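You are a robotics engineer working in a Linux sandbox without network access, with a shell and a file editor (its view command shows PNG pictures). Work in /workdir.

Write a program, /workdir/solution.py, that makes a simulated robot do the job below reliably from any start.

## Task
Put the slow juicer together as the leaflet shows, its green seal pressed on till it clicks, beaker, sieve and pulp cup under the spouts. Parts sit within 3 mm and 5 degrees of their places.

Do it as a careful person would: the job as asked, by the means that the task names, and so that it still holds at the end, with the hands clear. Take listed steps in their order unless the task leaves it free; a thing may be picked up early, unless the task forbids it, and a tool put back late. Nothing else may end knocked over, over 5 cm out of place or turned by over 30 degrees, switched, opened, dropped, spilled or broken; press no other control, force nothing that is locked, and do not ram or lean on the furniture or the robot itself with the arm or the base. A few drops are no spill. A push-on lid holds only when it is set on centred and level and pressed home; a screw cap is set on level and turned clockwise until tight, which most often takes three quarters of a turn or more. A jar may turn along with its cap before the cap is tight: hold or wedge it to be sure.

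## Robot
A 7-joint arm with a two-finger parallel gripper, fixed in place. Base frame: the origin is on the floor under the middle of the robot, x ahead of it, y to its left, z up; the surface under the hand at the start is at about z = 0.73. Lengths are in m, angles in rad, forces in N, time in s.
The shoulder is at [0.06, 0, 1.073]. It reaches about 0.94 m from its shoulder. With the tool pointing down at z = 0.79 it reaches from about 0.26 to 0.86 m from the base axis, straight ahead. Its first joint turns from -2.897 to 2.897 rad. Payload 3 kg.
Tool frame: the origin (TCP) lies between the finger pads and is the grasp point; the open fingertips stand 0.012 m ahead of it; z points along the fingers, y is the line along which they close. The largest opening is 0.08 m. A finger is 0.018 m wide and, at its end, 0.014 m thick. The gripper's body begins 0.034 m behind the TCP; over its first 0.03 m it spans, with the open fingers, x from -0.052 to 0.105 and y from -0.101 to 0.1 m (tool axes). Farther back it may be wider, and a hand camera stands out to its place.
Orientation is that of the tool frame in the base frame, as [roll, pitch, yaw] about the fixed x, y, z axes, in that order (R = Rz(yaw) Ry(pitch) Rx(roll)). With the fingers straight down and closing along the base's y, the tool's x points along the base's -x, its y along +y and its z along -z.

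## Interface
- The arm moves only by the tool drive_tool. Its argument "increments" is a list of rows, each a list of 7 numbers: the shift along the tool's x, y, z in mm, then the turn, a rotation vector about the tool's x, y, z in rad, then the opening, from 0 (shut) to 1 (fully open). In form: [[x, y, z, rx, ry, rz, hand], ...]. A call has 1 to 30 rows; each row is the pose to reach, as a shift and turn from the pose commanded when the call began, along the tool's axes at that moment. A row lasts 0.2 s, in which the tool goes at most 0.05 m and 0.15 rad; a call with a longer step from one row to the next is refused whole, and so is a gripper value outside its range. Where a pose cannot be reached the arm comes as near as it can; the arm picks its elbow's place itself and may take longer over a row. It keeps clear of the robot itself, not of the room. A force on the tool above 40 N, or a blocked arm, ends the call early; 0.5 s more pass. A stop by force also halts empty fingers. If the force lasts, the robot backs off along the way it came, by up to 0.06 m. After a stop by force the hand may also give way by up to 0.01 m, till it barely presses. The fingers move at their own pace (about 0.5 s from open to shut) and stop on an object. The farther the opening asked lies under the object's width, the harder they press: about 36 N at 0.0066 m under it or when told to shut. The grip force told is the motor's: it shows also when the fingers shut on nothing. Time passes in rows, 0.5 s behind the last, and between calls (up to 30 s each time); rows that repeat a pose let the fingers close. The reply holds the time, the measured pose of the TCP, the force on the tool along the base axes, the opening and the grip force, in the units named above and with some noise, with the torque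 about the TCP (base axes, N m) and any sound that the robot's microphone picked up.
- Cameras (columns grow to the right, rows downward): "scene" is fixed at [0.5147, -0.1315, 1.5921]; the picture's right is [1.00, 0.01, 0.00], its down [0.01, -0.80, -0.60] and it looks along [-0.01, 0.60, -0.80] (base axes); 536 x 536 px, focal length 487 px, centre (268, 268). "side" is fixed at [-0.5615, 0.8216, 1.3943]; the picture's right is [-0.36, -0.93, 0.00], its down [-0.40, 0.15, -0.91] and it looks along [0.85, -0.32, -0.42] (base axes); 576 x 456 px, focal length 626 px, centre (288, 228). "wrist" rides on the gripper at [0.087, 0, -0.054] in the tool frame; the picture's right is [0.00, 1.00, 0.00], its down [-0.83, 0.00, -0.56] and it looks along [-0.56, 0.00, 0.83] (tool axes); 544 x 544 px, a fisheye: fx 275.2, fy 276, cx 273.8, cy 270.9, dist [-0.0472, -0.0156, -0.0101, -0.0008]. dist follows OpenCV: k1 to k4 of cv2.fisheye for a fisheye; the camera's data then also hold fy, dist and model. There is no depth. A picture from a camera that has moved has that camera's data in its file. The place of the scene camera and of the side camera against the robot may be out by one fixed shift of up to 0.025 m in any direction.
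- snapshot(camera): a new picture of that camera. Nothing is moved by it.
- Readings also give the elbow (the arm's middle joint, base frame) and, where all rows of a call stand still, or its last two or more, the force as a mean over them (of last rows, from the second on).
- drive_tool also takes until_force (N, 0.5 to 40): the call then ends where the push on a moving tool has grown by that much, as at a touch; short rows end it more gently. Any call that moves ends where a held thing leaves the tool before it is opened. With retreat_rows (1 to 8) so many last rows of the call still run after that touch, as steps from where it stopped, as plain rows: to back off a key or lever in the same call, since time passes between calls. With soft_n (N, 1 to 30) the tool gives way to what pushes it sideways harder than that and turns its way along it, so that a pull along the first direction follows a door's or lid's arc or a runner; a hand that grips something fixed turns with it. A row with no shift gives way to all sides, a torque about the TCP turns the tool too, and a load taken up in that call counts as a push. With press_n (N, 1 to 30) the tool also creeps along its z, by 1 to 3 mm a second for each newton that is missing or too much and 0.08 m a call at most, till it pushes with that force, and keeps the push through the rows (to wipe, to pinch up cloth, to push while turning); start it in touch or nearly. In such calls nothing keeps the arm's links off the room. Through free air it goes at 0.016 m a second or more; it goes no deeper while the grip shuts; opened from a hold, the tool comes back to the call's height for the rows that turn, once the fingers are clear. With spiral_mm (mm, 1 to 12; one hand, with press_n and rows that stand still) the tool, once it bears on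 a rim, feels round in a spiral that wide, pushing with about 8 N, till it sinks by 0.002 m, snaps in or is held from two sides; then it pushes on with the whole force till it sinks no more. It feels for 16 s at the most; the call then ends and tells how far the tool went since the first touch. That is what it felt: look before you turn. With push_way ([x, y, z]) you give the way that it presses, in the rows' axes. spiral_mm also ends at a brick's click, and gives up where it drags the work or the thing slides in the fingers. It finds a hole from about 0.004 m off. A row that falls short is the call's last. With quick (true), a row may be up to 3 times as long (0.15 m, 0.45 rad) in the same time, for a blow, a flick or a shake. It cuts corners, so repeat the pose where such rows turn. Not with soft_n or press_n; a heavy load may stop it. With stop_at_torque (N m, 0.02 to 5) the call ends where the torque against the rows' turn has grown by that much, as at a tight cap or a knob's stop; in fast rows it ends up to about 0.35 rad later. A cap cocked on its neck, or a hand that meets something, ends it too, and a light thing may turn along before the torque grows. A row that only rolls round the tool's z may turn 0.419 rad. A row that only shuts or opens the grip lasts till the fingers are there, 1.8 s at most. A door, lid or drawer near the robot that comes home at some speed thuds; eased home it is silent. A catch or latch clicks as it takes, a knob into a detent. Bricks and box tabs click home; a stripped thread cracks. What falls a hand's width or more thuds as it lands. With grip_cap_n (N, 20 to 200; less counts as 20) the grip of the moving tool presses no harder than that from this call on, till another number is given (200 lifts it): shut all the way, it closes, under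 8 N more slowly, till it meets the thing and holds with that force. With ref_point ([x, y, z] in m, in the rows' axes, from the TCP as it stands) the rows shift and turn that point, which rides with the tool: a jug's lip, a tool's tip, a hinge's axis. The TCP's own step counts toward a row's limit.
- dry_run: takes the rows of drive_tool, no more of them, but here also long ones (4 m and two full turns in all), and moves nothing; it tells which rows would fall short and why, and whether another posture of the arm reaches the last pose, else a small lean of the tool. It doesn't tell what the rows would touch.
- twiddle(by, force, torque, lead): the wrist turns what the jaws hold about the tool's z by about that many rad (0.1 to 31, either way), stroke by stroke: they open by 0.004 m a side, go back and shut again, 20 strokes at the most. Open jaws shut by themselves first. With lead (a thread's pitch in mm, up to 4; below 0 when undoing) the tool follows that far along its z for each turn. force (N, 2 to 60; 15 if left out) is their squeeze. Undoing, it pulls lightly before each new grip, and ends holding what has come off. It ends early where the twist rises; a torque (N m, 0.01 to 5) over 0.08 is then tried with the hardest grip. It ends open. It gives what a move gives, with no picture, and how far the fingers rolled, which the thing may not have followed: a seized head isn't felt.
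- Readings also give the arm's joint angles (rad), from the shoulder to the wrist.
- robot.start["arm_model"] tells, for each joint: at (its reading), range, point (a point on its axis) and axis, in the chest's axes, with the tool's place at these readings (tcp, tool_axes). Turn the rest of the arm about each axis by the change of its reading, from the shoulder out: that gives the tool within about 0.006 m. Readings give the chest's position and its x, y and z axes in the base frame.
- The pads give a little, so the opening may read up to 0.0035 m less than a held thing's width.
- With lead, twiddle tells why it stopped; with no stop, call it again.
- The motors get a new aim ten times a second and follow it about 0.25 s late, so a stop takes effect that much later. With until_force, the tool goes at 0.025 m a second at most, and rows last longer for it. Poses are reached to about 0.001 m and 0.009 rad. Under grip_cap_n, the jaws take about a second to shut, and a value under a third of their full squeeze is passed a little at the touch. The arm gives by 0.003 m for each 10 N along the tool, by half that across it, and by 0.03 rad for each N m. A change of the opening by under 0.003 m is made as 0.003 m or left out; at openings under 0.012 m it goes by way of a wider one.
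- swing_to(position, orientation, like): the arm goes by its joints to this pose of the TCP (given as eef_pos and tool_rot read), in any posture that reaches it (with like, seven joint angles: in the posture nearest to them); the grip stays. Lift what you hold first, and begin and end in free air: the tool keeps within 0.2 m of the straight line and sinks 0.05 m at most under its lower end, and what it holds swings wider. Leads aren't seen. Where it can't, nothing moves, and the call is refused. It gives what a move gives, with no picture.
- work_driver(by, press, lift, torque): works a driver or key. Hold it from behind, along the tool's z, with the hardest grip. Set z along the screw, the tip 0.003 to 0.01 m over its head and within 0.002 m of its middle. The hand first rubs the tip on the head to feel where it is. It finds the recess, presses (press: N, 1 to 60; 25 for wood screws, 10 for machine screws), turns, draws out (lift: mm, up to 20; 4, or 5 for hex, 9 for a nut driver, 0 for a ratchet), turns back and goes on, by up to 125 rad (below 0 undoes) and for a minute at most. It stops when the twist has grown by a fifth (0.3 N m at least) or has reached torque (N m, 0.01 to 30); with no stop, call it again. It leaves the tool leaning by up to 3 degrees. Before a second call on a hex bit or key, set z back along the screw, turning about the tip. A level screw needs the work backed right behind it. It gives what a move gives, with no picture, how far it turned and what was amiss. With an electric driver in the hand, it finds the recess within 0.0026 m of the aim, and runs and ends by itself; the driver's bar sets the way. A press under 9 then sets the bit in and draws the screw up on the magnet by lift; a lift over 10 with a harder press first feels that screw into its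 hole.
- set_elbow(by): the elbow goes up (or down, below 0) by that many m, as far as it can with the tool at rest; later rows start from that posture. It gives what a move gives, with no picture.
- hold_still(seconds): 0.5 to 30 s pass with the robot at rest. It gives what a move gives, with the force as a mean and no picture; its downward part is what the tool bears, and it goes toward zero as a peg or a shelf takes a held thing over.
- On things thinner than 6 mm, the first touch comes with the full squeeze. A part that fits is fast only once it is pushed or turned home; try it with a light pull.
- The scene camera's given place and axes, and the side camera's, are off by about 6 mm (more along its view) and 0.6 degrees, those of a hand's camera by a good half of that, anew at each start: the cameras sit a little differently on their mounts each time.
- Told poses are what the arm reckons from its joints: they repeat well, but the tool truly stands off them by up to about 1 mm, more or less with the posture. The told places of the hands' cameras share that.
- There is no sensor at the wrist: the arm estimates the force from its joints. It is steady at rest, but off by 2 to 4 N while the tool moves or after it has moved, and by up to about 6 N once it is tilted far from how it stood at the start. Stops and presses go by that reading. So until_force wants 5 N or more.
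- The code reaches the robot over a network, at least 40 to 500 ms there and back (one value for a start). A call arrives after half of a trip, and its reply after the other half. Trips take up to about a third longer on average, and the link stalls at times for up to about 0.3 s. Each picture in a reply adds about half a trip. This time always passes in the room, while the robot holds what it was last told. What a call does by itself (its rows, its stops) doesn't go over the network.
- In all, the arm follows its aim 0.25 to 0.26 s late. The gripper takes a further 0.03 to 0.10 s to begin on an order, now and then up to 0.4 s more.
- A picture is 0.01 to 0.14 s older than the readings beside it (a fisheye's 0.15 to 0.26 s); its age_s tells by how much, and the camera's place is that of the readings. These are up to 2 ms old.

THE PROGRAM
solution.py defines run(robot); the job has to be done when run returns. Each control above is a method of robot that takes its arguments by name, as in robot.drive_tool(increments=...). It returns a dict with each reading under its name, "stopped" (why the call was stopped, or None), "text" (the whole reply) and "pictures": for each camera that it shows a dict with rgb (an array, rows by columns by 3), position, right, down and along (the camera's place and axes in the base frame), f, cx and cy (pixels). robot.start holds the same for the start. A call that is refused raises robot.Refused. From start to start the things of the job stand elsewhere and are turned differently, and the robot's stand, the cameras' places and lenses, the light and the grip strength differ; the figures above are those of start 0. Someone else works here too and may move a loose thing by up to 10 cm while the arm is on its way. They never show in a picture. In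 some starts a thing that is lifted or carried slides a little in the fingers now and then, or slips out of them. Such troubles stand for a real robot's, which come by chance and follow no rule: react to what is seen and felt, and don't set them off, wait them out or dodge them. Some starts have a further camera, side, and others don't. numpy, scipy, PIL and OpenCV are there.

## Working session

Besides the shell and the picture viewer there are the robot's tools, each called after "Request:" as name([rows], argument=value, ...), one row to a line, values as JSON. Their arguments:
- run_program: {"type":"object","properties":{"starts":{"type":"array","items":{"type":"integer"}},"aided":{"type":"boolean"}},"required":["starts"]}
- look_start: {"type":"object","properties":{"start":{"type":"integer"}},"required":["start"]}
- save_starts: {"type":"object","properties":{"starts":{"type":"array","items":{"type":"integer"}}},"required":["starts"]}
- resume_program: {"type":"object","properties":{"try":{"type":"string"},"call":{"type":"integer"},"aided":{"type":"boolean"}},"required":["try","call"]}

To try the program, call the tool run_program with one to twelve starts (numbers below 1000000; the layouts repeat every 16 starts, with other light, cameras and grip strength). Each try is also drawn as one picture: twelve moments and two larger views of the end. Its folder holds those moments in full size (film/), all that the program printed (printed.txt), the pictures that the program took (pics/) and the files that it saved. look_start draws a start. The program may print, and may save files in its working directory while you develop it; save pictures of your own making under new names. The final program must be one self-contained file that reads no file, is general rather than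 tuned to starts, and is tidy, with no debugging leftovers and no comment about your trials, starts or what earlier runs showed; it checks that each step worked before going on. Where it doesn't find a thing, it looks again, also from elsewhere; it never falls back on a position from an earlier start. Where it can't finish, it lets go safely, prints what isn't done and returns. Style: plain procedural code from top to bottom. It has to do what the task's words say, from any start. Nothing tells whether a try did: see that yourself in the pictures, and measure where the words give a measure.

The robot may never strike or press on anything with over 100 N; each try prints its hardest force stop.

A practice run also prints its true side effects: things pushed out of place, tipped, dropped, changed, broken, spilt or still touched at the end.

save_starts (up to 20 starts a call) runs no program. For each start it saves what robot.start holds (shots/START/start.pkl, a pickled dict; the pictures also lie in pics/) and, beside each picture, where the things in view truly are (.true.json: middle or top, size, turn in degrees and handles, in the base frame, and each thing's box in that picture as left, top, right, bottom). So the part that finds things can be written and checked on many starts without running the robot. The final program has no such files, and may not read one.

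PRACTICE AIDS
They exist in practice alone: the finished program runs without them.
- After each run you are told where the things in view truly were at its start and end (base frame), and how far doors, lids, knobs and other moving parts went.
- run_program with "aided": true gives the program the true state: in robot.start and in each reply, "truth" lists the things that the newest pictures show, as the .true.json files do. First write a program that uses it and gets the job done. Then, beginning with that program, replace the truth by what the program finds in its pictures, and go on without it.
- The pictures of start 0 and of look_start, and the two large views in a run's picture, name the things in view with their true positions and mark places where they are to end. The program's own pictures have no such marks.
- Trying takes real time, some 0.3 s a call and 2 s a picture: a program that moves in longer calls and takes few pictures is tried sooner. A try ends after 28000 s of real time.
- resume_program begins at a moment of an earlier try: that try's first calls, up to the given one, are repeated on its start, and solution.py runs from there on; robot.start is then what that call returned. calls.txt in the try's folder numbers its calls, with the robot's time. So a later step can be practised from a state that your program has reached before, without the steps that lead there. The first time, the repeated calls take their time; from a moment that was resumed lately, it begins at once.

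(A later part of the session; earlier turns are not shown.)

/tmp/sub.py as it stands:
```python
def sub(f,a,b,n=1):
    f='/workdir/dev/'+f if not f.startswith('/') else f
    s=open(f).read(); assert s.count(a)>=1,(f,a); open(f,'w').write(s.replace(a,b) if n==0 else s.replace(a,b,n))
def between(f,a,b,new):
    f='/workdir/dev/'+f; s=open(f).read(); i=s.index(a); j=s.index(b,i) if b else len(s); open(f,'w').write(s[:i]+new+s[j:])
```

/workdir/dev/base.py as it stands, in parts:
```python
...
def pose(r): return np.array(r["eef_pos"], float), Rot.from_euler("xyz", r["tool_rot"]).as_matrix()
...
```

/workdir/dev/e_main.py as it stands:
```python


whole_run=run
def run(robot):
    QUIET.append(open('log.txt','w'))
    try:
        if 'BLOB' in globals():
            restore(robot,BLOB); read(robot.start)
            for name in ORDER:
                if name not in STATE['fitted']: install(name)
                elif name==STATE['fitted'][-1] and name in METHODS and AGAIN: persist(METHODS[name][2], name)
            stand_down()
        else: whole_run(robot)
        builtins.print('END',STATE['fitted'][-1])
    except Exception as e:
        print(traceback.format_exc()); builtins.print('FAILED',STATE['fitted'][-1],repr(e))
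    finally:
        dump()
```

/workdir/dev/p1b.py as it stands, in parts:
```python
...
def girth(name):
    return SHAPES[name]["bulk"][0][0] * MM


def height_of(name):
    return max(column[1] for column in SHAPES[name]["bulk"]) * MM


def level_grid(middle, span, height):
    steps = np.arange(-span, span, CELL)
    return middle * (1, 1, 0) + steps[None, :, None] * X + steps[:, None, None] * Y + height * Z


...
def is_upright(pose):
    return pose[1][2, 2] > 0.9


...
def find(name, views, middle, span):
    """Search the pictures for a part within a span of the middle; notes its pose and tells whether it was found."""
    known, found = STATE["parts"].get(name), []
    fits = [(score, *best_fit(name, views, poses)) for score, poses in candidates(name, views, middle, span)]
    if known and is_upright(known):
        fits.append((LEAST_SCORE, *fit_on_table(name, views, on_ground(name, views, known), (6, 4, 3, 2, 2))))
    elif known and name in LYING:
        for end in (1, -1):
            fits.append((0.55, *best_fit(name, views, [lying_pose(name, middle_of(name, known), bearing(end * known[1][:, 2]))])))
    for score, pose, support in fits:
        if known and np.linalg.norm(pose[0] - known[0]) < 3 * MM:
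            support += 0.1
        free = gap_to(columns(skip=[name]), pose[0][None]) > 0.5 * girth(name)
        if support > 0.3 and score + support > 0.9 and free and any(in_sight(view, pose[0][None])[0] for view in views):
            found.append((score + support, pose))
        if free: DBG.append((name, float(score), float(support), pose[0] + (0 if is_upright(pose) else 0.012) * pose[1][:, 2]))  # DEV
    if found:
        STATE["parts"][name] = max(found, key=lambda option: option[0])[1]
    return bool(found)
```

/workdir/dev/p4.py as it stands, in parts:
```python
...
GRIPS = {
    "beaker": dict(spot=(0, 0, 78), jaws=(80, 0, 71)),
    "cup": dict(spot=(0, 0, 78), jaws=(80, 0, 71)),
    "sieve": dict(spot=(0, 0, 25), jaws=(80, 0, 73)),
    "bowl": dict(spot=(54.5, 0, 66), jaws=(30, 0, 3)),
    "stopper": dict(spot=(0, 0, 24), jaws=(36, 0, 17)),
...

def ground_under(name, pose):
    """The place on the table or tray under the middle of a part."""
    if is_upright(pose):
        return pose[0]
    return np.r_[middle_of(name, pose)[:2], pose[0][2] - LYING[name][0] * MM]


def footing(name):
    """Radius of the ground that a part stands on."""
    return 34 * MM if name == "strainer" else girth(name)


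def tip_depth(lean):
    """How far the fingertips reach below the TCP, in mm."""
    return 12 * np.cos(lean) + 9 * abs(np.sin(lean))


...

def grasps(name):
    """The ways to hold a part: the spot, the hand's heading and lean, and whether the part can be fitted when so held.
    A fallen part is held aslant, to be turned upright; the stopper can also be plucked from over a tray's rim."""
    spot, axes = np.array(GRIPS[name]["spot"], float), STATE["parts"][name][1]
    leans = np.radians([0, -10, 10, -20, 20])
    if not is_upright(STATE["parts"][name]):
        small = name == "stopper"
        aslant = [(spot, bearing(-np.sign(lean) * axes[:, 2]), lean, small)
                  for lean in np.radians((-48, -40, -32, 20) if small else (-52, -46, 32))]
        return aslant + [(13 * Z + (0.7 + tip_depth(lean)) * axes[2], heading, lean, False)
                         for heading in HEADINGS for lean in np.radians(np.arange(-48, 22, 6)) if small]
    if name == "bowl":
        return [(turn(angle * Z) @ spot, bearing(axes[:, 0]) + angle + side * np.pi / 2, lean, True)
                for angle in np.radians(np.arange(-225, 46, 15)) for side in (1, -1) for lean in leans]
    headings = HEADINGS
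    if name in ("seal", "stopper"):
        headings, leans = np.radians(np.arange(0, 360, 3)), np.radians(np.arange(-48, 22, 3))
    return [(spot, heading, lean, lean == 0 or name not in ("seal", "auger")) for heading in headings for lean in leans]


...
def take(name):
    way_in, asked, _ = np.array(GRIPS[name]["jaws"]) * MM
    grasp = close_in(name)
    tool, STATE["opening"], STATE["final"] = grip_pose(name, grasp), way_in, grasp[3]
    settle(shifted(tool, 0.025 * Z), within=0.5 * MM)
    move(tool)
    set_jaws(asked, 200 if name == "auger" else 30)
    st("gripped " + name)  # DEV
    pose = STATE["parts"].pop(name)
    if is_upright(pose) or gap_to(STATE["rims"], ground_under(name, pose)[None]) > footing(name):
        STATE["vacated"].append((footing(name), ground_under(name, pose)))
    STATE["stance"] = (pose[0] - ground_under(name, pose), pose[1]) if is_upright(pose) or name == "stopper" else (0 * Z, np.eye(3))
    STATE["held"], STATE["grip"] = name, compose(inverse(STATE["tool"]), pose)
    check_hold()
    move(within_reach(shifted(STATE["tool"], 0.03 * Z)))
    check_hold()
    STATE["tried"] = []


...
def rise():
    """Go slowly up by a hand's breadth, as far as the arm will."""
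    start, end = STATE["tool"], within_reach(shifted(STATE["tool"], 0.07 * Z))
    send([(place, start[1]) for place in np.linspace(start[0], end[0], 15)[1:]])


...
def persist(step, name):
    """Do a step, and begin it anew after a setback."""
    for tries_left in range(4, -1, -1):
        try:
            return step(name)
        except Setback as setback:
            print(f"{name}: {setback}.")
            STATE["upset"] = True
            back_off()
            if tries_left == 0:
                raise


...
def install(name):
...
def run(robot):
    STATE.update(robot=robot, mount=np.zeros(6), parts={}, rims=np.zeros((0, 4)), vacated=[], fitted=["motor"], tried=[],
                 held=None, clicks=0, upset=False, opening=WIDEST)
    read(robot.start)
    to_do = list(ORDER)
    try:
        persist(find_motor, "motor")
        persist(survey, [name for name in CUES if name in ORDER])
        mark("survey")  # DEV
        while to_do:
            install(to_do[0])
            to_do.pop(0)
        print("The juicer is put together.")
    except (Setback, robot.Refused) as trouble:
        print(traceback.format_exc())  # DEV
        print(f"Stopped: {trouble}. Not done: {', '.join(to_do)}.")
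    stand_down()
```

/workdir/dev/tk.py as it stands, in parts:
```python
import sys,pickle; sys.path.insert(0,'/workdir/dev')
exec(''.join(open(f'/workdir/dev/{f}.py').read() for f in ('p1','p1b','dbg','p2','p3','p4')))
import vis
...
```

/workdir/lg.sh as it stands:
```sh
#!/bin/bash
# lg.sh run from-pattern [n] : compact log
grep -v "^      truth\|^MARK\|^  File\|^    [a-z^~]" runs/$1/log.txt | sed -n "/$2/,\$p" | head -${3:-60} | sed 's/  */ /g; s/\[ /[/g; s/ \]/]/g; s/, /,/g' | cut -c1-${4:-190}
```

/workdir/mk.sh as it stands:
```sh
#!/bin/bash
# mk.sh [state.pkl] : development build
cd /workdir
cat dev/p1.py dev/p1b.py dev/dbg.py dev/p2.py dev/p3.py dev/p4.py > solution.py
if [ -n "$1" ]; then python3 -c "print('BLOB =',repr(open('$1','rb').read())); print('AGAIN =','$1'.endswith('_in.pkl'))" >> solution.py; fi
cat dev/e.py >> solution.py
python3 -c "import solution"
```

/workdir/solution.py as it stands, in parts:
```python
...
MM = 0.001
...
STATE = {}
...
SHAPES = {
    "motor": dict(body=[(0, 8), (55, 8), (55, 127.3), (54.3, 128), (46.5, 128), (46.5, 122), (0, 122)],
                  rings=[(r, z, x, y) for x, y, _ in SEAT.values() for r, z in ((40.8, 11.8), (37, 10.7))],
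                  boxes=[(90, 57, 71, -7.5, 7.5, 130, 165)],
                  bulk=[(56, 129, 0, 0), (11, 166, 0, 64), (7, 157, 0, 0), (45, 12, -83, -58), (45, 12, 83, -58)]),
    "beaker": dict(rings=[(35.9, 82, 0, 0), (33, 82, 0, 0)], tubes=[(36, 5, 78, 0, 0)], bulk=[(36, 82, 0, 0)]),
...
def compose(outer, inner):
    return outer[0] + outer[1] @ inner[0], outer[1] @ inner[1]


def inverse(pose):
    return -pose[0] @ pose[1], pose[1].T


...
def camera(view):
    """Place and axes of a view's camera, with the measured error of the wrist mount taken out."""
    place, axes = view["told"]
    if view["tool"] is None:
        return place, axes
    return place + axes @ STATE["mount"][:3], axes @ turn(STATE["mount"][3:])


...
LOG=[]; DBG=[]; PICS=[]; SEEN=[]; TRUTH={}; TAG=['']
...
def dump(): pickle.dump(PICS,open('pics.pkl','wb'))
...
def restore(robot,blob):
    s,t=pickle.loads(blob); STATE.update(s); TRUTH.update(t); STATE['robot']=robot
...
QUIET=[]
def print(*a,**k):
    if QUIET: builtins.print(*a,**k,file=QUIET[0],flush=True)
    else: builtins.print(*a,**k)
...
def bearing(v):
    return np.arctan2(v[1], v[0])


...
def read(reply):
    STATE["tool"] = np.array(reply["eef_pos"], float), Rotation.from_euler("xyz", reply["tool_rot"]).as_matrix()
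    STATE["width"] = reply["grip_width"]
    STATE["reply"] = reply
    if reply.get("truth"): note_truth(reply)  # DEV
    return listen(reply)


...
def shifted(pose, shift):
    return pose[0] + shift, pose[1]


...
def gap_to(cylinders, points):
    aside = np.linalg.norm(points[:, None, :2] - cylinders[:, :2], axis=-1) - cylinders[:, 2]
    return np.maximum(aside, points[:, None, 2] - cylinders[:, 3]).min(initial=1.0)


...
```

View /tmp/a.png

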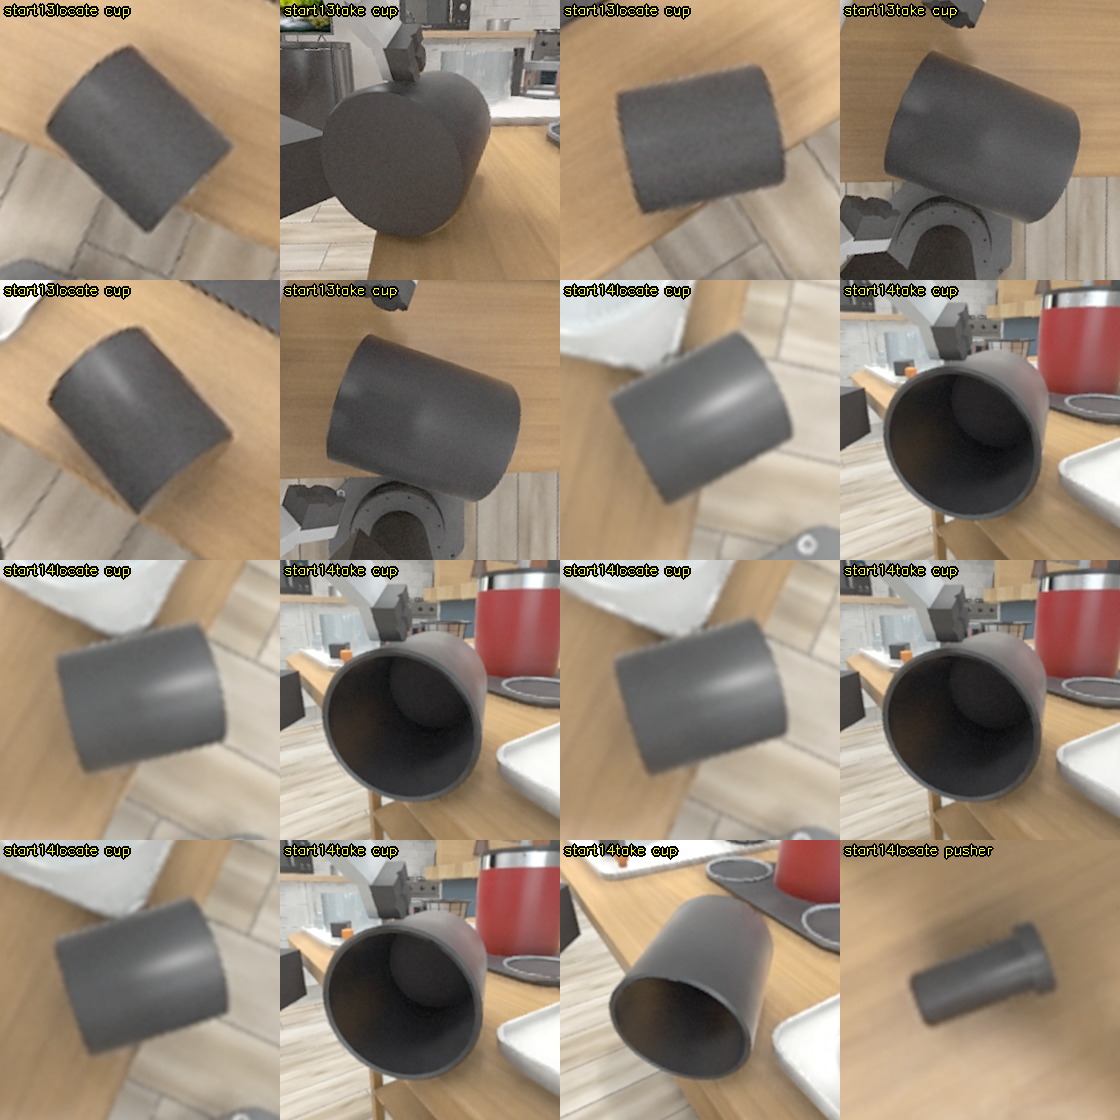

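```bash
cd /workdir; cp dev/p1b.py dev/old/p1b_lying.py; cp dev/p4.py dev/old/p4_lying.py; cp dev/p3.py dev/old/p3_lying.py; cp dev/old/p1b_062.py dev/p1b.py; cat > /tmp/ed5.py <<'E'
exec(open('/tmp/sub.py').read())
f='p1b.py'
sub(f,'    if known and is_upright(known):\n','    if known and (is_upright(known) or name == "stopper"):\n')
sub(f,'''def level_grid(''','''def height_of(name):
    return max(column[1] for column in SHAPES[name]["bulk"]) * MM


def level_grid(''')
f='p4.py'
between(f,'def ground_under(','def footing(','''def ground_under(name, pose):
    return pose[0] - (0 if is_upright(pose) else girth(name)) * Z


''')
between(f,'def grasps(','    if name == "bowl":\n        return [(turn','''def grasps(name):
    """The ways to hold a part: the spot, the hand's heading and lean, and whether the part can be fitted when so held.
    A stopper that lies is held aslant, to be turned upright, or else plucked from above the height of a tray's rim."""
    spot, axes = np.array(GRIPS[name]["spot"], float), STATE["parts"][name][1]
    leans = np.radians([0, -10, 10, -20, 20])
    if not is_upright(STATE["parts"][name]):
        aslant = [(spot, bearing(-np.sign(lean) * axes[:, 2]), lean, True) for lean in np.radians([-48, -40, -32, 20])]
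        return aslant + [(13 * Z + (0.7 + tip_depth(lean)) * axes[2], heading, lean, False)
                         for heading in HEADINGS for lean in np.radians(np.arange(-48, 22, 6))]
''')
sub(f,'''    if is_upright(pose) or gap_to(STATE["rims"], ground_under(name, pose)[None]) > footing(name):
        STATE["vacated"].append((footing(name), ground_under(name, pose)))
    STATE["stance"] = (pose[0] - ground_under(name, pose), pose[1]) if is_upright(pose) or name == "stopper" else (0 * Z, np.eye(3))
    STATE["held"], STATE["grip"] = name, compose(inverse(STATE["tool"]), pose)
''','''    STATE["vacated"].append((footing(name), ground_under(name, pose)))
    STATE["stance"] = shifted(pose, -ground_under(name, pose))
    STATE["held"], STATE["grip"] = name, compose(inverse(STATE["tool"]), pose)
''')
sub(f,'''            STATE["upset"] = True
''','')
sub(f,' upset=False,','')
E
python3 /tmp/ed5.py; cp dev/e_main.py dev/e.py; ./mk.sh
cat > final.sh <<'E'
#!/bin/bash
# final.sh : the finished program
cd /workdir
python3 - <<'P'
import re
s=''.join(open(f'dev/{f}.py').read() for f in ('p0','p1','p1b','p2','p3','p4'))
s=''.join(l for l in s.splitlines(True) if not l.rstrip().endswith('# DEV'))
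s=re.sub(r'\n{4,}','\n\n\n',s).rstrip()+'\n'
open('solution.py','w').write(s)
P
python3 -c "import solution"; grep -nE "\b(DBG|TAG|LOG|st|mark|err|show|keep|foot_at|in_hand|traceback|note_truth|truth)\b[\[(.]" solution.py; wc solution.py; awk 'length>130' solution.py | wc -l
E
chmod +x final.sh
cat > dev/p0.py <<'E'
"""Put the slow juicer together.

Each part is found by fitting its outline to pictures of the wrist camera. It is then taken, measured again in the
fingers, lowered into its place by feel and checked with another picture. The order is the leaflet's.
"""
E
cat > dev/e_res.py <<'E'


def run(robot):
    QUIET.append(open('log.txt','w'))
    try:
        restore(robot,BLOB); read(robot.start); STATE.setdefault('final',True)
        STATE['held']=None
        if 'bowl' not in STATE['parts']: STATE['parts']['bowl']=compose(STATE['tool'],STATE['grip'])
        rise()
        install('bowl'); install('stopper')
        builtins.print('END',STATE['fitted'][-1])
    except Exception as e:
        print(traceback.format_exc()); builtins.print('FAILED',STATE['fitted'][-1],repr(e))
    finally:
        dump()
E
ls runs/062_start81/*.pkl runs/062_start94/*.pkl | grep bowl; cp dev/e_res.py dev/e.py; ./mk.sh runs/062_start81/state_bowl_held.pkl; grep "MARK bowl" runs/062_start81/log.txt runs/062_start94/log.txt
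```

```text
runs/062_start81/state_bowl.pkl
runs/062_start81/state_bowl_held.pkl
runs/062_start94/state_bowl_held.pkl
runs/062_start81/log.txt:MARK bowl_held 303.6
runs/062_start81/log.txt:MARK bowl_held 333.5
runs/062_start81/log.txt:MARK bowl 367.5
runs/062_start94/log.txt:MARK bowl_held 309.2
```

Request:
resume_program(try="062_start81", call=158, aided=true)

```text
start 81: the program ran to its end; ended at 524 s after 107 calls; force stops 0; side effects: none; picture: runs/066_start81/film.png
truly, at the start (base frame, m): juicer motor middle [0.534, 0.392, 0.812], turned -45.0 degrees; juicer bowl middle [0.253, 0.521, 0.774], turned -45.0 degrees; wiper frame middle [0.313, 0.641, 0.762], turned -45.0 degrees; juicer strainer middle [0.429, 0.576, 0.765], turned -45.0 degrees; auger middle [0.687, 0.056, 0.771], turned -45.0 degrees; chute lid middle [0.606, 0.159, 0.781], turned -45.0 degrees; fruit pusher middle [0.849, 0.212, 0.773], turned -45.0 degrees; spout stopper middle [0.378, 0.477, 0.745], turned -45.0 degrees; juice beaker middle [0.674, 0.26, 0.775], turned -45.0 degrees; pulp cup middle [0.745, 0.175, 0.775], turned -45.0 degrees; froth sieve middle [0.793, 0.3, 0.747], turned 145.0 degrees; green seal middle [0.366, 0.731, 0.738], turned -78.0 degrees
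truly, at the end (base frame, m): juicer motor middle [0.534, 0.392, 0.812], turned -45.0 degrees; juicer bowl middle [0.546, 0.404, 0.892], turned -45.0 degrees; wiper frame middle [0.313, 0.64, 0.762], turned -45.0 degrees; juicer strainer middle [0.429, 0.574, 0.765], turned -45.0 degrees; auger middle [0.687, 0.056, 0.771], turned -45.0 degrees; chute lid middle [0.606, 0.159, 0.781], turned -45.0 degrees; fruit pusher middle [0.849, 0.212, 0.773], turned -45.0 degrees; spout stopper middle [0.463, 0.417, 0.89], turned 44.0 degrees; juice beaker middle [0.442, 0.417, 0.779], turned -80.0 degrees; pulp cup middle [0.561, 0.303, 0.779], turned 0.0 degrees; froth sieve middle [0.442, 0.417, 0.817], turned -170.0 degrees; green seal middle [0.366, 0.73, 0.738], turned -78.0 degrees; left draining tray middle [0.33, 0.565, 0.736], turned -45.0 degrees; right draining tray middle [0.709, 0.189, 0.736], turned -45.0 degrees
END stopper
```

```bash
cd /workdir; ./lg.sh 066_start81 . 50 200; ./mk.sh runs/062_start94/state_bowl_held.pkl
```

```text
 LOCATE bowl True [62. -54. -198.] err [0.2 2.1 2.] 0.4d [(0.5,0.37),(0.55,0.39),(0.42,0.1)]
 take bowl [54. 0. 66.] [28. 0.] True err [-0.2 1.2 2.3] 0.5d [(0.6,0.49),(0.55,0.25),(0.42,0.49)]
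 gripped bowl t 330.7 p [0.3359,0.4142,0.8006] F [1.3,-2.0,2.3] w 0.0036 29.3
 grip bowl [1.1 54.6 63.4] moved [1. -0.5 -2.4] [0.8 0.6 0.7] [0.41,0.25,0.16,0.36,0.38] true [0.4 53.7 65.8] tilt 1
 down bowl [0. 0.] 0.0: high by 3.0 t 348.4 p [0.5813,0.3643,0.9181] F [0.1,-2.1,-0.1] w 0.0036 29.0
 inspect bowl [0.1 0. 0.] [0.3 0.1 0.1] 0.57 err [-0.5 1.8 0.] -0.0d
 LOCATE stopper True [-111. 26. 13.] err [-1.2 12.5 10.] LYING [(0.88,0.84),(0.55,0.84),(0.42,0.39)]
 take stopper [-16. -0. 13.] [190. -36.] False err [-1.7 11.6 10.] LYING [(0.84,0.72),(0.55,0.4),(0.42,0.74)]
 gripped stopper t 398.9 p [0.3769,0.4591,0.7582] F [0.5,-0.7,2.8] w 0.0211 29.0
 set down stopper high by -0.4 t 419.4 p [0.2514,0.5063,0.758] F [-0.1,-1.7,1.4] w 0.021 29.1
 take stopper [0. 0. 24.] [99. 20.] True err [-2.2 11.2 10.] LYING [(0.56,0.44),(0.55,1.0),(0.42,0.98)]
 gripped stopper t 446.9 p [0.2525,0.4933,0.7504] F [0.4,-1.6,2.6] w 0.0166 29.0
 grip stopper [-21.2 -0.2 14.6] moved [-1. -0.4 -0.6] [0.2 -0.7 0.3] [0.91,0.93,0.7] true [-20.4 0.3 15.2] tilt 0
 down stopper [0. 0.] 0.0: high by 5.0 t 467.5 p [0.4569,0.4211,0.9089] F [-0.8,0.1,3.9] w 0.0166 29.4
 press -1.2@6 -2.6@8 -3.7@9 -5.1@12 -5.6@13
 stopper [0.1 1.2 1.5] lean [-2.9 -0.9] 0.91
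 press 0.0@6 -1.2@10 -1.4@12 -2.2@16 -2.6@19 -2.6@19
 stopper [0.2 1. 0.5] lean [-3. -1.] 0.86
```

Request:
resume_program(try="062_start94", call=149, aided=true)

```text
start 94: the program ran to its end; ended at 1125 s after 376 calls; force stops 0; side effects: none; picture: runs/067_start94/film.png
truly, at the start (base frame, m): juicer motor middle [0.427, 0.286, 0.812], turned -45.0 degrees; juicer bowl middle [0.147, 0.415, 0.774], turned -45.0 degrees; wiper frame middle [0.207, 0.535, 0.762], turned -45.0 degrees; juicer strainer middle [0.322, 0.47, 0.765], turned -45.0 degrees; auger middle [0.581, -0.05, 0.771], turned -45.0 degrees; chute lid middle [0.5, 0.053, 0.781], turned -45.0 degrees; fruit pusher middle [0.757, 0.11, 0.773], turned -25.0 degrees; spout stopper middle [0.187, 0.302, 0.745], turned -26.0 degrees; juice beaker middle [0.568, 0.153, 0.775], turned -45.0 degrees; pulp cup middle [0.65, 0.021, 0.775], turned 61.0 degrees; froth sieve middle [0.672, 0.187, 0.747], turned -45.0 degrees; green seal middle [0.432, 0.636, 0.734], turned -147.0 degrees; right draining tray middle [0.603, 0.083, 0.736], turned -45.0 degrees
truly, at the end (base frame, m): juicer motor middle [0.428, 0.286, 0.812], turned -45.0 degrees; juicer bowl middle [0.441, 0.298, 0.892], turned -45.0 degrees; wiper frame middle [0.315, 0.622, 0.762], turned -51.0 degrees; juicer strainer middle [0.452, 0.557, 0.779], turned -60.0 degrees; auger middle [0.581, -0.05, 0.771], turned -45.0 degrees; chute lid middle [0.5, 0.053, 0.781], turned -45.0 degrees; fruit pusher middle [0.757, 0.11, 0.773], turned -25.0 degrees; spout stopper middle [0.681, 0.18, 0.743], turned -110.0 degrees; juice beaker middle [0.339, 0.312, 0.779], turned -94.0 degrees; pulp cup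 middle [0.455, 0.197, 0.779], turned 161.0 degrees; froth sieve middle [0.339, 0.312, 0.817], turned -125.0 degrees; green seal middle [0.432, 0.636, 0.734], turned -147.0 degrees; right draining tray middle [0.603, 0.083, 0.736], turned -45.0 degrees; cover board middle [0.762, 0.284, 0.607], turned -45.0 degrees; juicer leaflet middle [0.765, 0.588, 1.033], turned -45.0 degrees
FAILED bowl Setback('the hand met something')
```

```bash
cd /workdir; ./lg.sh 067_start94 . 50 200
```

```text
 LOCATE stopper True [16. -42. 5.] err [10.1 -9.7 8.] LYING [(0.83,0.74),(0.55,0.72),(0.42,0.13)]
 LOCATE bowl True [93. -48. -206.] err [1.1 1.4 3.] 0.3d [(0.66,0.41),(0.55,0.41),(0.42,0.1)]
 take bowl [39. -39. 66.] [16. 0.] True err [0.5 0.1 3.2] 0.8d [(0.64,0.39),(0.55,0.22),(0.51,0.21),(0.46,0.34),(0.42,0.39)]
 gripped bowl t 339.9 p [0.2494,0.3102,0.8006] F [-0.1,1.3,3.4] w 0.0027 26.8
 grip bowl [1. 54.6 63.2] moved [0.6 0.2 -3.4] [-0.7 -1.3 1.1] [0.28,0.2,0.17,0.28,0.29] true [-0.5 52.6 64.3] tilt 0
bowl: it does not sit right in the fingers.
 set down bowl high by -0.1 t 369.2 p [0.1602,0.3625,0.7977] F [-0.5,0.3,1.4] w 0.0027 27.5
 LOCATE stopper True [-9. 13. -5.] err [1.1 4.6 3.] [(0.86,0.75),(0.55,0.73),(0.42,0.9)]
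 take bowl [54. 0. 66.] [61. 0.] True err [-2. 0.9 0.2] 0.6d [(0.59,0.58),(0.46,0.27),(0.42,0.57)]
 gripped bowl t 400.6 p [0.1907,0.3872,0.8003] F [0.8,1.3,0.7] w 0.0036 27.2
 stop 403.1 stopped in row 9: the held thing left the tool; the commanded pose is now the measured one [0.1904,0.3866,0.8294] [0.2,0.3,1.1]
bowl: it slipped from the fingers.
 LOCATE stopper True [10. -14. 5.] err [11.1 -9. 8.] LYING [(0.84,0.67),(0.55,0.77),(0.42,0.77)]
 LOCATE bowl True [9. -1. -29.] err [0. 1.7 1.] 0.6d [(0.72,0.51),(0.55,0.5),(0.55,0.24),(0.42,0.49)]
 take bowl [39. 39. 66.] [117. 0.] True err [-2.5 0.8 1.1] -0.8d [(0.62,0.5),(0.55,0.26),(0.55,0.18),(0.42,0.48)]
 gripped bowl t 432.3 p [0.198,0.4336,0.8004] F [-1.0,3.2,1.1] w 0.0025 26.7
 grip bowl [1. 53.9 66.4] moved [2.7 0.8 -0.5] [-0.3 0.2 -1.7] [0.43,0.43,0.16,0.35,0.36] true [1.1 53.4 68.7] tilt 1
 down bowl [0. 0.] 0.0: high by 36.1 t 447.2 p [0.4908,0.2976,0.9542] F [0.1,0.0,-1.7] w 0.0023 27.0
 down bowl [0. 0.] 1.5: high by 38.0 t 460.6 p [0.4906,0.2986,0.9561] F [-0.4,1.2,-1.8] w 0.0023 27.0
 down bowl [0. 0.] -1.5: high by 31.6 t 465.5 p [0.4903,0.2949,0.9497] F [-0.8,1.7,0.2] w 0.0023 27.4
 down bowl [0. 0.] 3.0: high by 34.8 t 474.4 p [0.4899,0.2997,0.9529] F [0.0,-0.3,-0.8] w 0.0023 27.3
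 down bowl [0. 0.] -3.0: high by 35.3 t 478.9 p [0.4903,0.2948,0.9534] F [-0.5,0.9,-1.2] w 0.0023 26.6
 down bowl [1.4 0.] 0.0: high by 35.1 t 487.9 p [0.4922,0.2969,0.9532] F [1.0,1.2,-0.3] w 0.0023 27.3
 down bowl [-1.4 0.] 0.0: high by 35.2 t 501.5 p [0.4892,0.2978,0.9533] F [0.1,1.7,-2.1] w 0.0023 27.2
 down bowl [-0.7 1.2] 0.0: high by 35.4 t 504.6 p [0.489,0.2989,0.9535] F [-0.7,1.4,-1.1] w 0.0023 26.9
 down bowl [0.7 -1.2] 0.0: high by 35.1 t 509.1 p [0.4912,0.296,0.9532] F [2.7,2.5,-0.9] w 0.0023 26.8
 down bowl [0.7 1.2] 0.0: high by 35.2 t 518.1 p [0.4913,0.299,0.9533] F [-0.6,1.1,-0.6] w 0.0023 26.9
 down bowl [-0.7 -1.2] 0.0: high by 34.5 t 524.2 p [0.4899,0.2957,0.9526] F [0.4,1.2,-0.3] w 0.0023 27.0
bowl: it does not go in.
 set down bowl high by 2.8 t 543.9 p [0.1904,0.4368,0.803] F [-0.1,1.9,-0.1] w 0.0023 26.8
 LOCATE stopper True [-20. 3. 4.] err [-8.8 -6.1 12.] LYING [(0.83,0.71),(0.55,0.71),(0.42,0.72)]
 take bowl [54. 0. 66.] [70. 0.] True err [-2.6 0.8 1.2] -0.0d [(0.62,0.55),(0.5,0.47),(0.42,0.54)]
 gripped bowl t 573.0 p [0.19,0.4007,0.8005] F [1.8,0.8,2.2] w 0.0036 27.2
 grip bowl [2.8 54.3 65.9] moved [2.4 0.4 -0.6] [0. 1. 0.3] [0.44,0.43,0.15,0.35,0.44] true [1. 53.4 67.7] tilt 1
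 down bowl [0. 0.] 0.0: high by 31.8 t 590.8 p [0.4765,0.2591,0.9496] F [1.0,0.4,-0.9] w 0.0036 26.8
 down bowl [0. 0.] 1.5: high by 34.3 t 602.9 p [0.4773,0.2596,0.9521] F [1.7,1.0,-0.3] w 0.0036 27.4
 down bowl [0. 0.] -1.5: high by 32.3 t 608.9 p [0.475,0.2588,0.9501] F [-0.9,0.3,-0.7] w 0.0036 26.9
 down bowl [0. 0.] 3.0: high by 35.0 t 611.8 p [0.4784,0.2611,0.9528] F [-0.2,-0.3,0.7] w 0.0036 26.7
 down bowl [0. 0.] -3.0: high by 33.1 t 616.4 p [0.4742,0.2579,0.9509] F [-1.0,2.4,0.7] w 0.0036 27.2
 down bowl [1.4 0.] 0.0: high by 33.5 t 624.0 p [0.4769,0.2592,0.9513] F [-0.9,-0.9,0.5] w 0.0036 27.0
 down bowl [-1.4 0.] 0.0: high by 31.8 t 630.2 p [0.4748,0.2594,0.9496] F [-1.3,-1.4,-1.0] w 0.0036 27.2
 down bowl [-0.7 1.2] 0.0: high by 34.4 t 640.6 p [0.4759,0.2606,0.9522] F [0.6,-1.3,-1.0] w 0.0036 27.0
 down bowl [0.7 -1.2] 0.0: high by 30.4 t 649.8 p [0.4763,0.2575,0.9482] F [0.4,1.3,-2.4] w 0.0036 27.1
 down bowl [0.7 1.2] 0.0: high by 34.7 t 663.5 p [0.4765,0.2605,0.9525] F [0.6,-1.4,1.5] w 0.0036 26.6
 down bowl [-0.7 -1.2] 0.0: high by 1.0 t 669.8 p [0.4756,0.2581,0.9188] F [0.3,0.6,-0.1] w 0.0036 26.9
 inspect bowl [1.1 0. 0.5] [0.2 0.1 -0.3] 0.48 err [-2.2 1.4 0.] 0.3d
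 LOCATE stopper True [11. 8. -9.] err [2.4 1.7 3.] [(0.85,0.83),(0.55,0.83),(0.42,0.73)]
 take stopper [0. 0. 24.] [45. 0.] True err [-7. -5.8 8.] LYING [(0.77,0.66),(0.55,0.66),(0.42,0.46)]
 take stopper [-14. -0. 13.] [10. -12.] False err [-6.3 -6.7 8.] LYING [(0.75,0.86),(0.55,0.86),(0.42,0.85)]
 MET t 729.0 p [0.1955,0.2722,0.7532] F [-2.2,-0.1,2.1] w 0.0357 0.1
```

```bash
cd /workdir; for r in runs/053* runs/057* runs/058* runs/062* runs/067*; do grep -A1 "grip bowl" $r/log.txt | grep -v '^--' | sed 's/  */ /g; s/\[ /[/g; s/ t [0-9].*//; s/down bowl \[0. 0.\] 0.0: //; s/grip bowl//' | paste - - | sed "s|^|${r#runs/0} |; s/_start/_/" | cut -c1-150; done; ./lg.sh 067_start94 "MET t 729" 40 170
```

```text
53_32   [0.5 54.4 66.1] moved [1.1 0.7 -0.1] [0.2 0.1 -0.5] [0.56, 0.45, 0.2, 0.49, 0.55] true [-0.7 53.3 66.8] tilt 0	 high by 30.4
53_34   [-0.7 53.4 66.3] moved [0. -1.3 0.4] [0.4 -0.1 -0.3] [0.53, 0.38, 0.16, 0.52, 0.46] true [-0.5 53.1 66.1] tilt 0	 high by 0.3
53_37   [1.1 53.4 66. ] moved [0.3 -0.6 0. ] [0.4 -0.1 -0. ] [0.53, 0.39, 0.17, 0.52, 0.52] true [-0.3 53.4 67.2] tilt 0	 high by 30.8
53_39   [-0.4 53.4 66.2] moved [-0.4 -0.8 0.2] [0.1 -0.3 0.4] [0.44, 0.34, 0.16, 0.43, 0.44] true [1.2 52.7 66.3] tilt 0	 high by 0.2
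53_43   [0.8 54. 65.7] moved [0.8 -0.6 -0.4] [0.2 0. -0.6] [0.47, 0.34, 0.17, 0.47, 0.44] true [-0.4 53.5 66.6] tilt 0	 high by 0.7
53_44   [1.3 52.9 66.6] moved [0.3 -1.7 0.5] [0.3 -0.2 -0.6] [0.54, 0.54, 0.21, 0.53, 0.47] true [0.6 53.1 67.3] tilt 0	 high by -0.1
53_46   [0.6 54.4 66. ] moved [0.2 0.4 0.1] [0. -0.2 0.2] [0.52, 0.43, 0.2, 0.48, 0.52] true [-0. 53.2 66.8] tilt 0	 high by 3.2
57_32   [0.7 54.1 66.5] moved [0.7 -0.4 0.3] [0.3 -0.2 -0.3] [0.55, 0.5, 0.2, 0.51, 0.55] true [-0.1 53.6 67.4] tilt 0	 high by 0.5
57_40   [1.5 52.3 66.5] moved [1.7 -1.5 0.1] [0.4 -0.1 -1.1] [0.44, 0.45, 0.18, 0.44, 0.31] true [0. 53.4 66.9] tilt 0	 high by 0.6
57_43   [0.7 54. 66.5] moved [0.8 -0.8 -0.1] [0.4 -0.1 -0.9] [0.48, 0.34, 0.15, 0.48, 0.42] true [-0.4 53.5 67.2] tilt 0	 high by 0.0
57_44   [1.7 53.3 66.2] moved [1.6 -0.6 0.3] [0.1 -0. -1.7] [0.49, 0.56, 0.17, 0.55, 0.39] true [0.1 53. 66.9] tilt 0	 high by -0.0
57_49   [0.5 53.6 66.9] moved [0.2 -1.5 0.4] [0.4 -0.2 -0.4] [0.49, 0.36, 0.18, 0.48, 0.44] true [0.7 52.9 66.9] tilt 0	 high by 0.5
57_51   [-0. 53.7 66.4] moved [0.1 -0.6 0.4] [0.2 -0.1 0.2] [0.51, 0.39, 0.19, 0.43, 0.5] true [0.1 54.1 67.6] tilt 0	 high by 0.5
57_52   [-1.1 53.6 65.9] moved [-1.2 -0.7 -0.1] [0.3 -0.2 1.2] [0.42, 0.32, 0.16, 0.41, 0.42] true [1.2 53.4 67.8] tilt 1	 high by 0.4
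57_54   [-0.2 53.3 66.2] moved [-0.6 -1.1 0.3] [0.2 -0.3 0.5] [0.45, 0.34, 0.16, 0.41, 0.4] true [-0.4 53.9 66.1] tilt 0	 high by 0.1
58_56   [1.3 52.4 66.5] moved [0.8 -1.7 -0.1] [0.1 -0.2 -0.8] [0.37, 0.38, 0.16, 0.53, 0.28] true [-0.1 53. 66.5] tilt 0	 high by 0.2
58_57   [1. 54.3 65.9] moved [0.9 -0.1 -0.3] [-0.1 0. -0.3] [0.44, 0.36, 0.16, 0.44, 0.44] true [0.4 52.6 66.7] tilt 0	 high by 0.6
58_58   [0.9 54.2 65.6] moved [0.6 -0.1 -0.4] [0.1 -0. -0. ] [0.45, 0.38, 0.18, 0.38, 0.46] true [0.2 53.4 66.7] tilt 0	 high by 3.4
58_63   [0.7 52.6 66.7] moved [0.2 -1.4 0.2] [0.1 0. 0.8] [0.55, 0.36, 0.16, 0.49, 0.56] true [0.4 52.7 67. ] tilt 0	 high by 30.8
58_64   [1.6 53.3 66.2] moved [0.9 -1.2 -0.5] [0.2 -0.2 -0.9] [0.51, 0.34, 0.19, 0.5, 0.44] true [-0.1 53.9 66.8] tilt 0	 high by 2.6
58_66   [1.3 53.5 67. ] moved [1.2 -0.7 0.3] [0.1 -0.3 -1.2] [0.37, 0.47, 0.21, 0.38, 0.33] true [1.1 54. 67. ] tilt 0	 high by 0.2
58_69   [1.6 53.6 66.5] moved [1.6 -1.2 -0.3] [0.7 -0.1 -1.8] [0.48, 0.49, 0.17, 0.48, 0.41] true [-0.5 52.6 67.5] tilt 1	 high by 0.4
58_71   [1.7 54. 66.4] moved [1.3 -0.7 0.2] [0.4 -0.3 -1.4] [0.46, 0.46, 0.16, 0.46, 0.4] true [-0.2 54.1 67. ] tilt 1	 high by 0.0
58_75   [1. 54. 66.1] moved [0.6 -0.2 0.2] [0.1 -0.2 -0.6] [0.61, 0.44, 0.2, 0.6, 0.55] true [1. 53.7 66.7] tilt 0	 high by 0.9
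58_76   [1.4 53.7 66.8] moved [0.9 -0.6 0.8] [0.4 -0.2 -1.2] [0.53, 0.54, 0.18, 0.53, 0.46] true [-0.1 53.5 66.9] tilt 0	 high by 0.2
58_77   [0.9 53.1 66.1] moved [1.8 -1.1 -0.2] [0.2 -0.2 -2. ] [0.34, 0.43, 0.16, 0.34, 0.29] true [0.8 54.1 67.2] tilt 0	 high by 0.2
58_78   [1.5 53.1 66. ] moved [1.4 -1.1 0.3] [0.1 -0.1 -1. ] [0.33, 0.41, 0.15, 0.34, 0.31] true [-0.8 53.7 66.6] tilt 0	 high by 0.4
62_58   [0.8 53.8 65.3] moved [0.9 0. -0.7] [0.4 -0.1 -0.6] [0.45, 0.36, 0.18, 0.44, 0.39] true [0.7 54.1 67.1] tilt 1	 high by 3.2
62_66   [0.8 53.6 66.7] moved [1.6 -1.2 0.6] [0.3 -0.3 -0.3] [0.37, 0.46, 0.15, 0.38, 0.34] true [0.2 53.7 67.1] tilt 0	 high by 34.9
62_66   [0.4 53.7 67.1] moved [0.2 -0.6 0.8] [-0.3 -1.7 -1.3] [0.34, 0.41, 0.18, 0.33, 0.31] true [0.4 53.7 66.3] tilt 0	 high by 0.3
62_78   [0.9 53.1 67.1] moved [1.7 -1.3 0.4] [0.1 -0.2 -1.9] [0.33, 0.42, 0.11, 0.31, 0.29] true [-0.6 53.9 67.1] tilt 0	 high by 0.3
62_81   [0.8 54.4 63.4] moved [0.5 -0.4 -2.3] [0.7 0.7 1. ] [0.39, 0.23, 0.16, 0.33, 0.41] true [0.2 53.9 65.8] tilt 1	 high by 2.7
62_83   [0.4 53.3 65.9] moved [0. -0.6 0.1] [0.1 0. 1. ] [0.58, 0.43, 0.24, 0.49, 0.58] true [-0.3 53.2 66.9] tilt 0	 high by -0.3
62_84   [0.6 54.1 66.7] moved [0.8 -0.5 0.1] [0. -0.4 -0.4] [0.44, 0.32, 0.17, 0.4, 0.38] true [0.2 53.1 66.8] tilt 0	 high by 0.4
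62_88   [-1.2 53.7 66.8] moved [-1.4 -0.4 0.2] [0.1 0.1 1.6] [0.62, 0.52, 0.2, 0.56, 0.63] true [-0.2 52.5 67.3] tilt 0	 high by -0.0
62_89   [0.1 53. 66.5] moved [0.7 -1.4 0.1] [0.1 -0.5 -1.4] [0.32, 0.39, 0.15, 0.32, 0.28] true [-0.5 53. 66.6] tilt 0	 high by 0.3
62_90   [0.8 53.2 66.5] moved [0.4 -1. 0.4] [0.5 0.1 0.3] [0.5, 0.41, 0.2, 0.42, 0.44] true [0.3 53.7 67.3] tilt 1	 high by 0.4
62_91   [1.2 54.2 66. ] moved [1.2 -0.2 -0.2] [0.4 0.1 -0.7] [0.48, 0.38, 0.19, 0.47, 0.42] true [0.6 54.4 66.6] tilt 0	 high by 3.0
62_95   [0.8 53.3 66.6] moved [-0.6 -1.1 0.5] [0.2 -0. 1.5] [0.57, 0.4, 0.2, 0.46, 0.57] true [1.2 53. 66.7] tilt 0	 high by 0.3
67_94   [1. 54.6 63.2] moved [0.6 0.2 -3.4] [-0.7 -1.3 1.1] [0.28, 0.2, 0.17, 0.28, 0.29] true [-0.5 52.6 64.3] tilt 0	bowl: it does not sit right in 
67_94   [1. 53.9 66.4] moved [2.7 0.8 -0.5] [-0.3 0.2 -1.7] [0.43, 0.43, 0.16, 0.35, 0.36] true [1.1 53.4 68.7] tilt 1	 high by 36.1
67_94   [2.8 54.3 65.9] moved [2.4 0.4 -0.6] [0. 1. 0.3] [0.44, 0.43, 0.15, 0.35, 0.44] true [1. 53.4 67.7] tilt 1	 high by 31.8
 MET t 729.0 p [0.1955,0.2722,0.7532] F [-2.2,-0.1,2.1] w 0.0357 0.1
stopper: the hand met something.
 LOCATE stopper True [9. 8. -5.] err [2.3 1.6 3.] [(0.84,0.77),(0.55,0.82),(0.42,0.89)]
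 take stopper [0. 0. 24.] [66. 0.] True err [-6.8 -4.9 8.] LYING [(0.81,0.69),(0.55,0.68),(0.42,0.44)]
 take stopper [-14. 0. 13.] [40. 12.] False err [-7.1 -6.4 8.] LYING [(0.76,0.7),(0.55,0.69),(0.42,0.68)]
 gripped stopper t 783.1 p [0.1951,0.2728,0.7534] F [-0.2,0.0,1.1] w 0.0192 26.9
 set down stopper high by -2.8 t 806.6 p [0.1485,0.4232,0.7547] F [1.4,0.3,1.7] w 0.0163 27.3
 take stopper [-13. -0. 13.] [50. 0.] False err [-8.8 -7.4 10.] LYING [(0.72,0.39),(0.55,0.89),(0.42,0.87)]
 gripped stopper t 836.7 p [0.1476,0.4191,0.7561] F [-1.0,-0.4,1.1] w 0.0163 27.0
 set down stopper high by -2.0 t 853.0 p [0.1508,0.4229,0.7543] F [1.0,0.4,1.2] w 0.0163 27.8
 take stopper [-13. 0. 13.] [50. 0.] False err [-8.6 -7.7 12.] LYING [(0.73,0.42),(0.55,1.01),(0.42,1.0)]
 gripped stopper t 874.1 p [0.15,0.4232,0.7553] F [-1.1,2.0,1.3] w 0.0163 27.2
 set down stopper high by -0.3 t 890.2 p [0.1501,0.4231,0.7552] F [-0.1,1.0,2.0] w 0.0163 27.2
stopper: it cannot be held as it has to be.
 LOCATE strainer False [0. 0. 0.] err [-128.2 -86.2 18.] [(0.42,0.08)]
 LOCATE frame False [0. 0. 0.] err [-108.7 -85.7 0.] [(0.51,0.31),(0.42,0.09)]
 take stopper [-13. -0. 13.] [60. 0.] False err [-9.4 -7.4 13.] LYING [(0.72,0.47),(0.55,1.02),(0.42,1.0)]
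 gripped stopper t 919.7 p [0.1471,0.4253,0.7558] F [-1.0,0.6,1.2] w 0.0163 27.0
 heard thud 926.3
 stop 926.3 stopped in row 5: the held thing left the tool; the commanded pose is now the measured one [0.1491,0.4225,0.8786] [-0.5,1.7,0.5]
stopper: it slipped from the fingers.
 LOCATE strainer False [0. 0. 0.] err [-128.2 -86.2 18.] [(0.42,0.07)]
 LOCATE frame False [0. 0. 0.] err [-108.7 -85.7 0.] [(0.51,0.34),(0.42,0.07)]
 LOCATE stopper True [-1. 3. -123.] err [-6.3 -8.4 11.] LYING [(0.83,0.87),(0.55,0.84),(0.5,0.53),(0.42,0.71)]
 take stopper [-13. -0. 13.] [60. 0.] False err [-7.6 -9.5 11.] LYING [(0.73,0.41),(0.55,1.02),(0.42,0.98)]
 gripped stopper t 952.3 p [0.1443,0.4269,0.7552] F [-0.2,0.4,1.6] w 0.0163 26.7
 set down stopper high by 0.5 t 968.0 p [0.1502,0.4223,0.7559] F [0.5,0.2,2.4] w 0.0163 26.9
 take stopper [-13. 0. 13.] [50. 0.] False err [-9. -7.5 11.] LYING [(0.71,0.5),(0.55,0.95),(0.42,0.92)]
 gripped stopper t 989.5 p [0.1496,0.4221,0.7556] F [-1.5,2.1,2.7] w 0.0163 26.9
 set down stopper high by 1.3 t 1005.1 p [0.1503,0.4222,0.7571] F [-2.1,0.1,3.0] w 0.0163 27.1
 take stopper [-13. -0. 13.] [50. 0.] False err [-9.3 -8.1 11.] LYING [(0.72,0.41),(0.55,1.02),(0.42,0.99)]
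 gripped stopper t 1024.2 p [0.1501,0.4231,0.7555] F [-2.0,0.4,0.9] w 0.0163 27.2
 set down stopper high by -0.2 t 1040.0 p [0.1495,0.4231,0.7555] F [-0.7,0.9,0.8] w 0.0163 26.8
stopper: it cannot be held as it has to be.
 LOCATE strainer False [0. 0. 0.] err [-129.2 -86.2 18.] [(0.42,0.07)]
 LOCATE frame False [0. 0. 0.] err [-108.7 -85.7 0.] [(0.52,0.3),(0.42,0.1)]
 take stopper [-13. -0. 13.] [60. 0.] False err [-9.4 -8.2 11.] LYING [(0.72,0.4),(0.55,0.98),(0.42,0.98)]
 gripped stopper t 1069.8 p [0.1489,0.4224,0.756] F [-0.6,1.9,1.2] w 0.0163 27.0
 set down stopper high by -0.3 t 1094.0 p [0.6817,0.1813,0.7556] F [-1.0,1.4,3.8] w 0.0163 26.5
 take stopper [-13. -0. 13.] [340. 0.] False err [-12. 5.9 11.] LYING [(0.66,0.44),(0.55,0.89),(0.42,0.89)]
```

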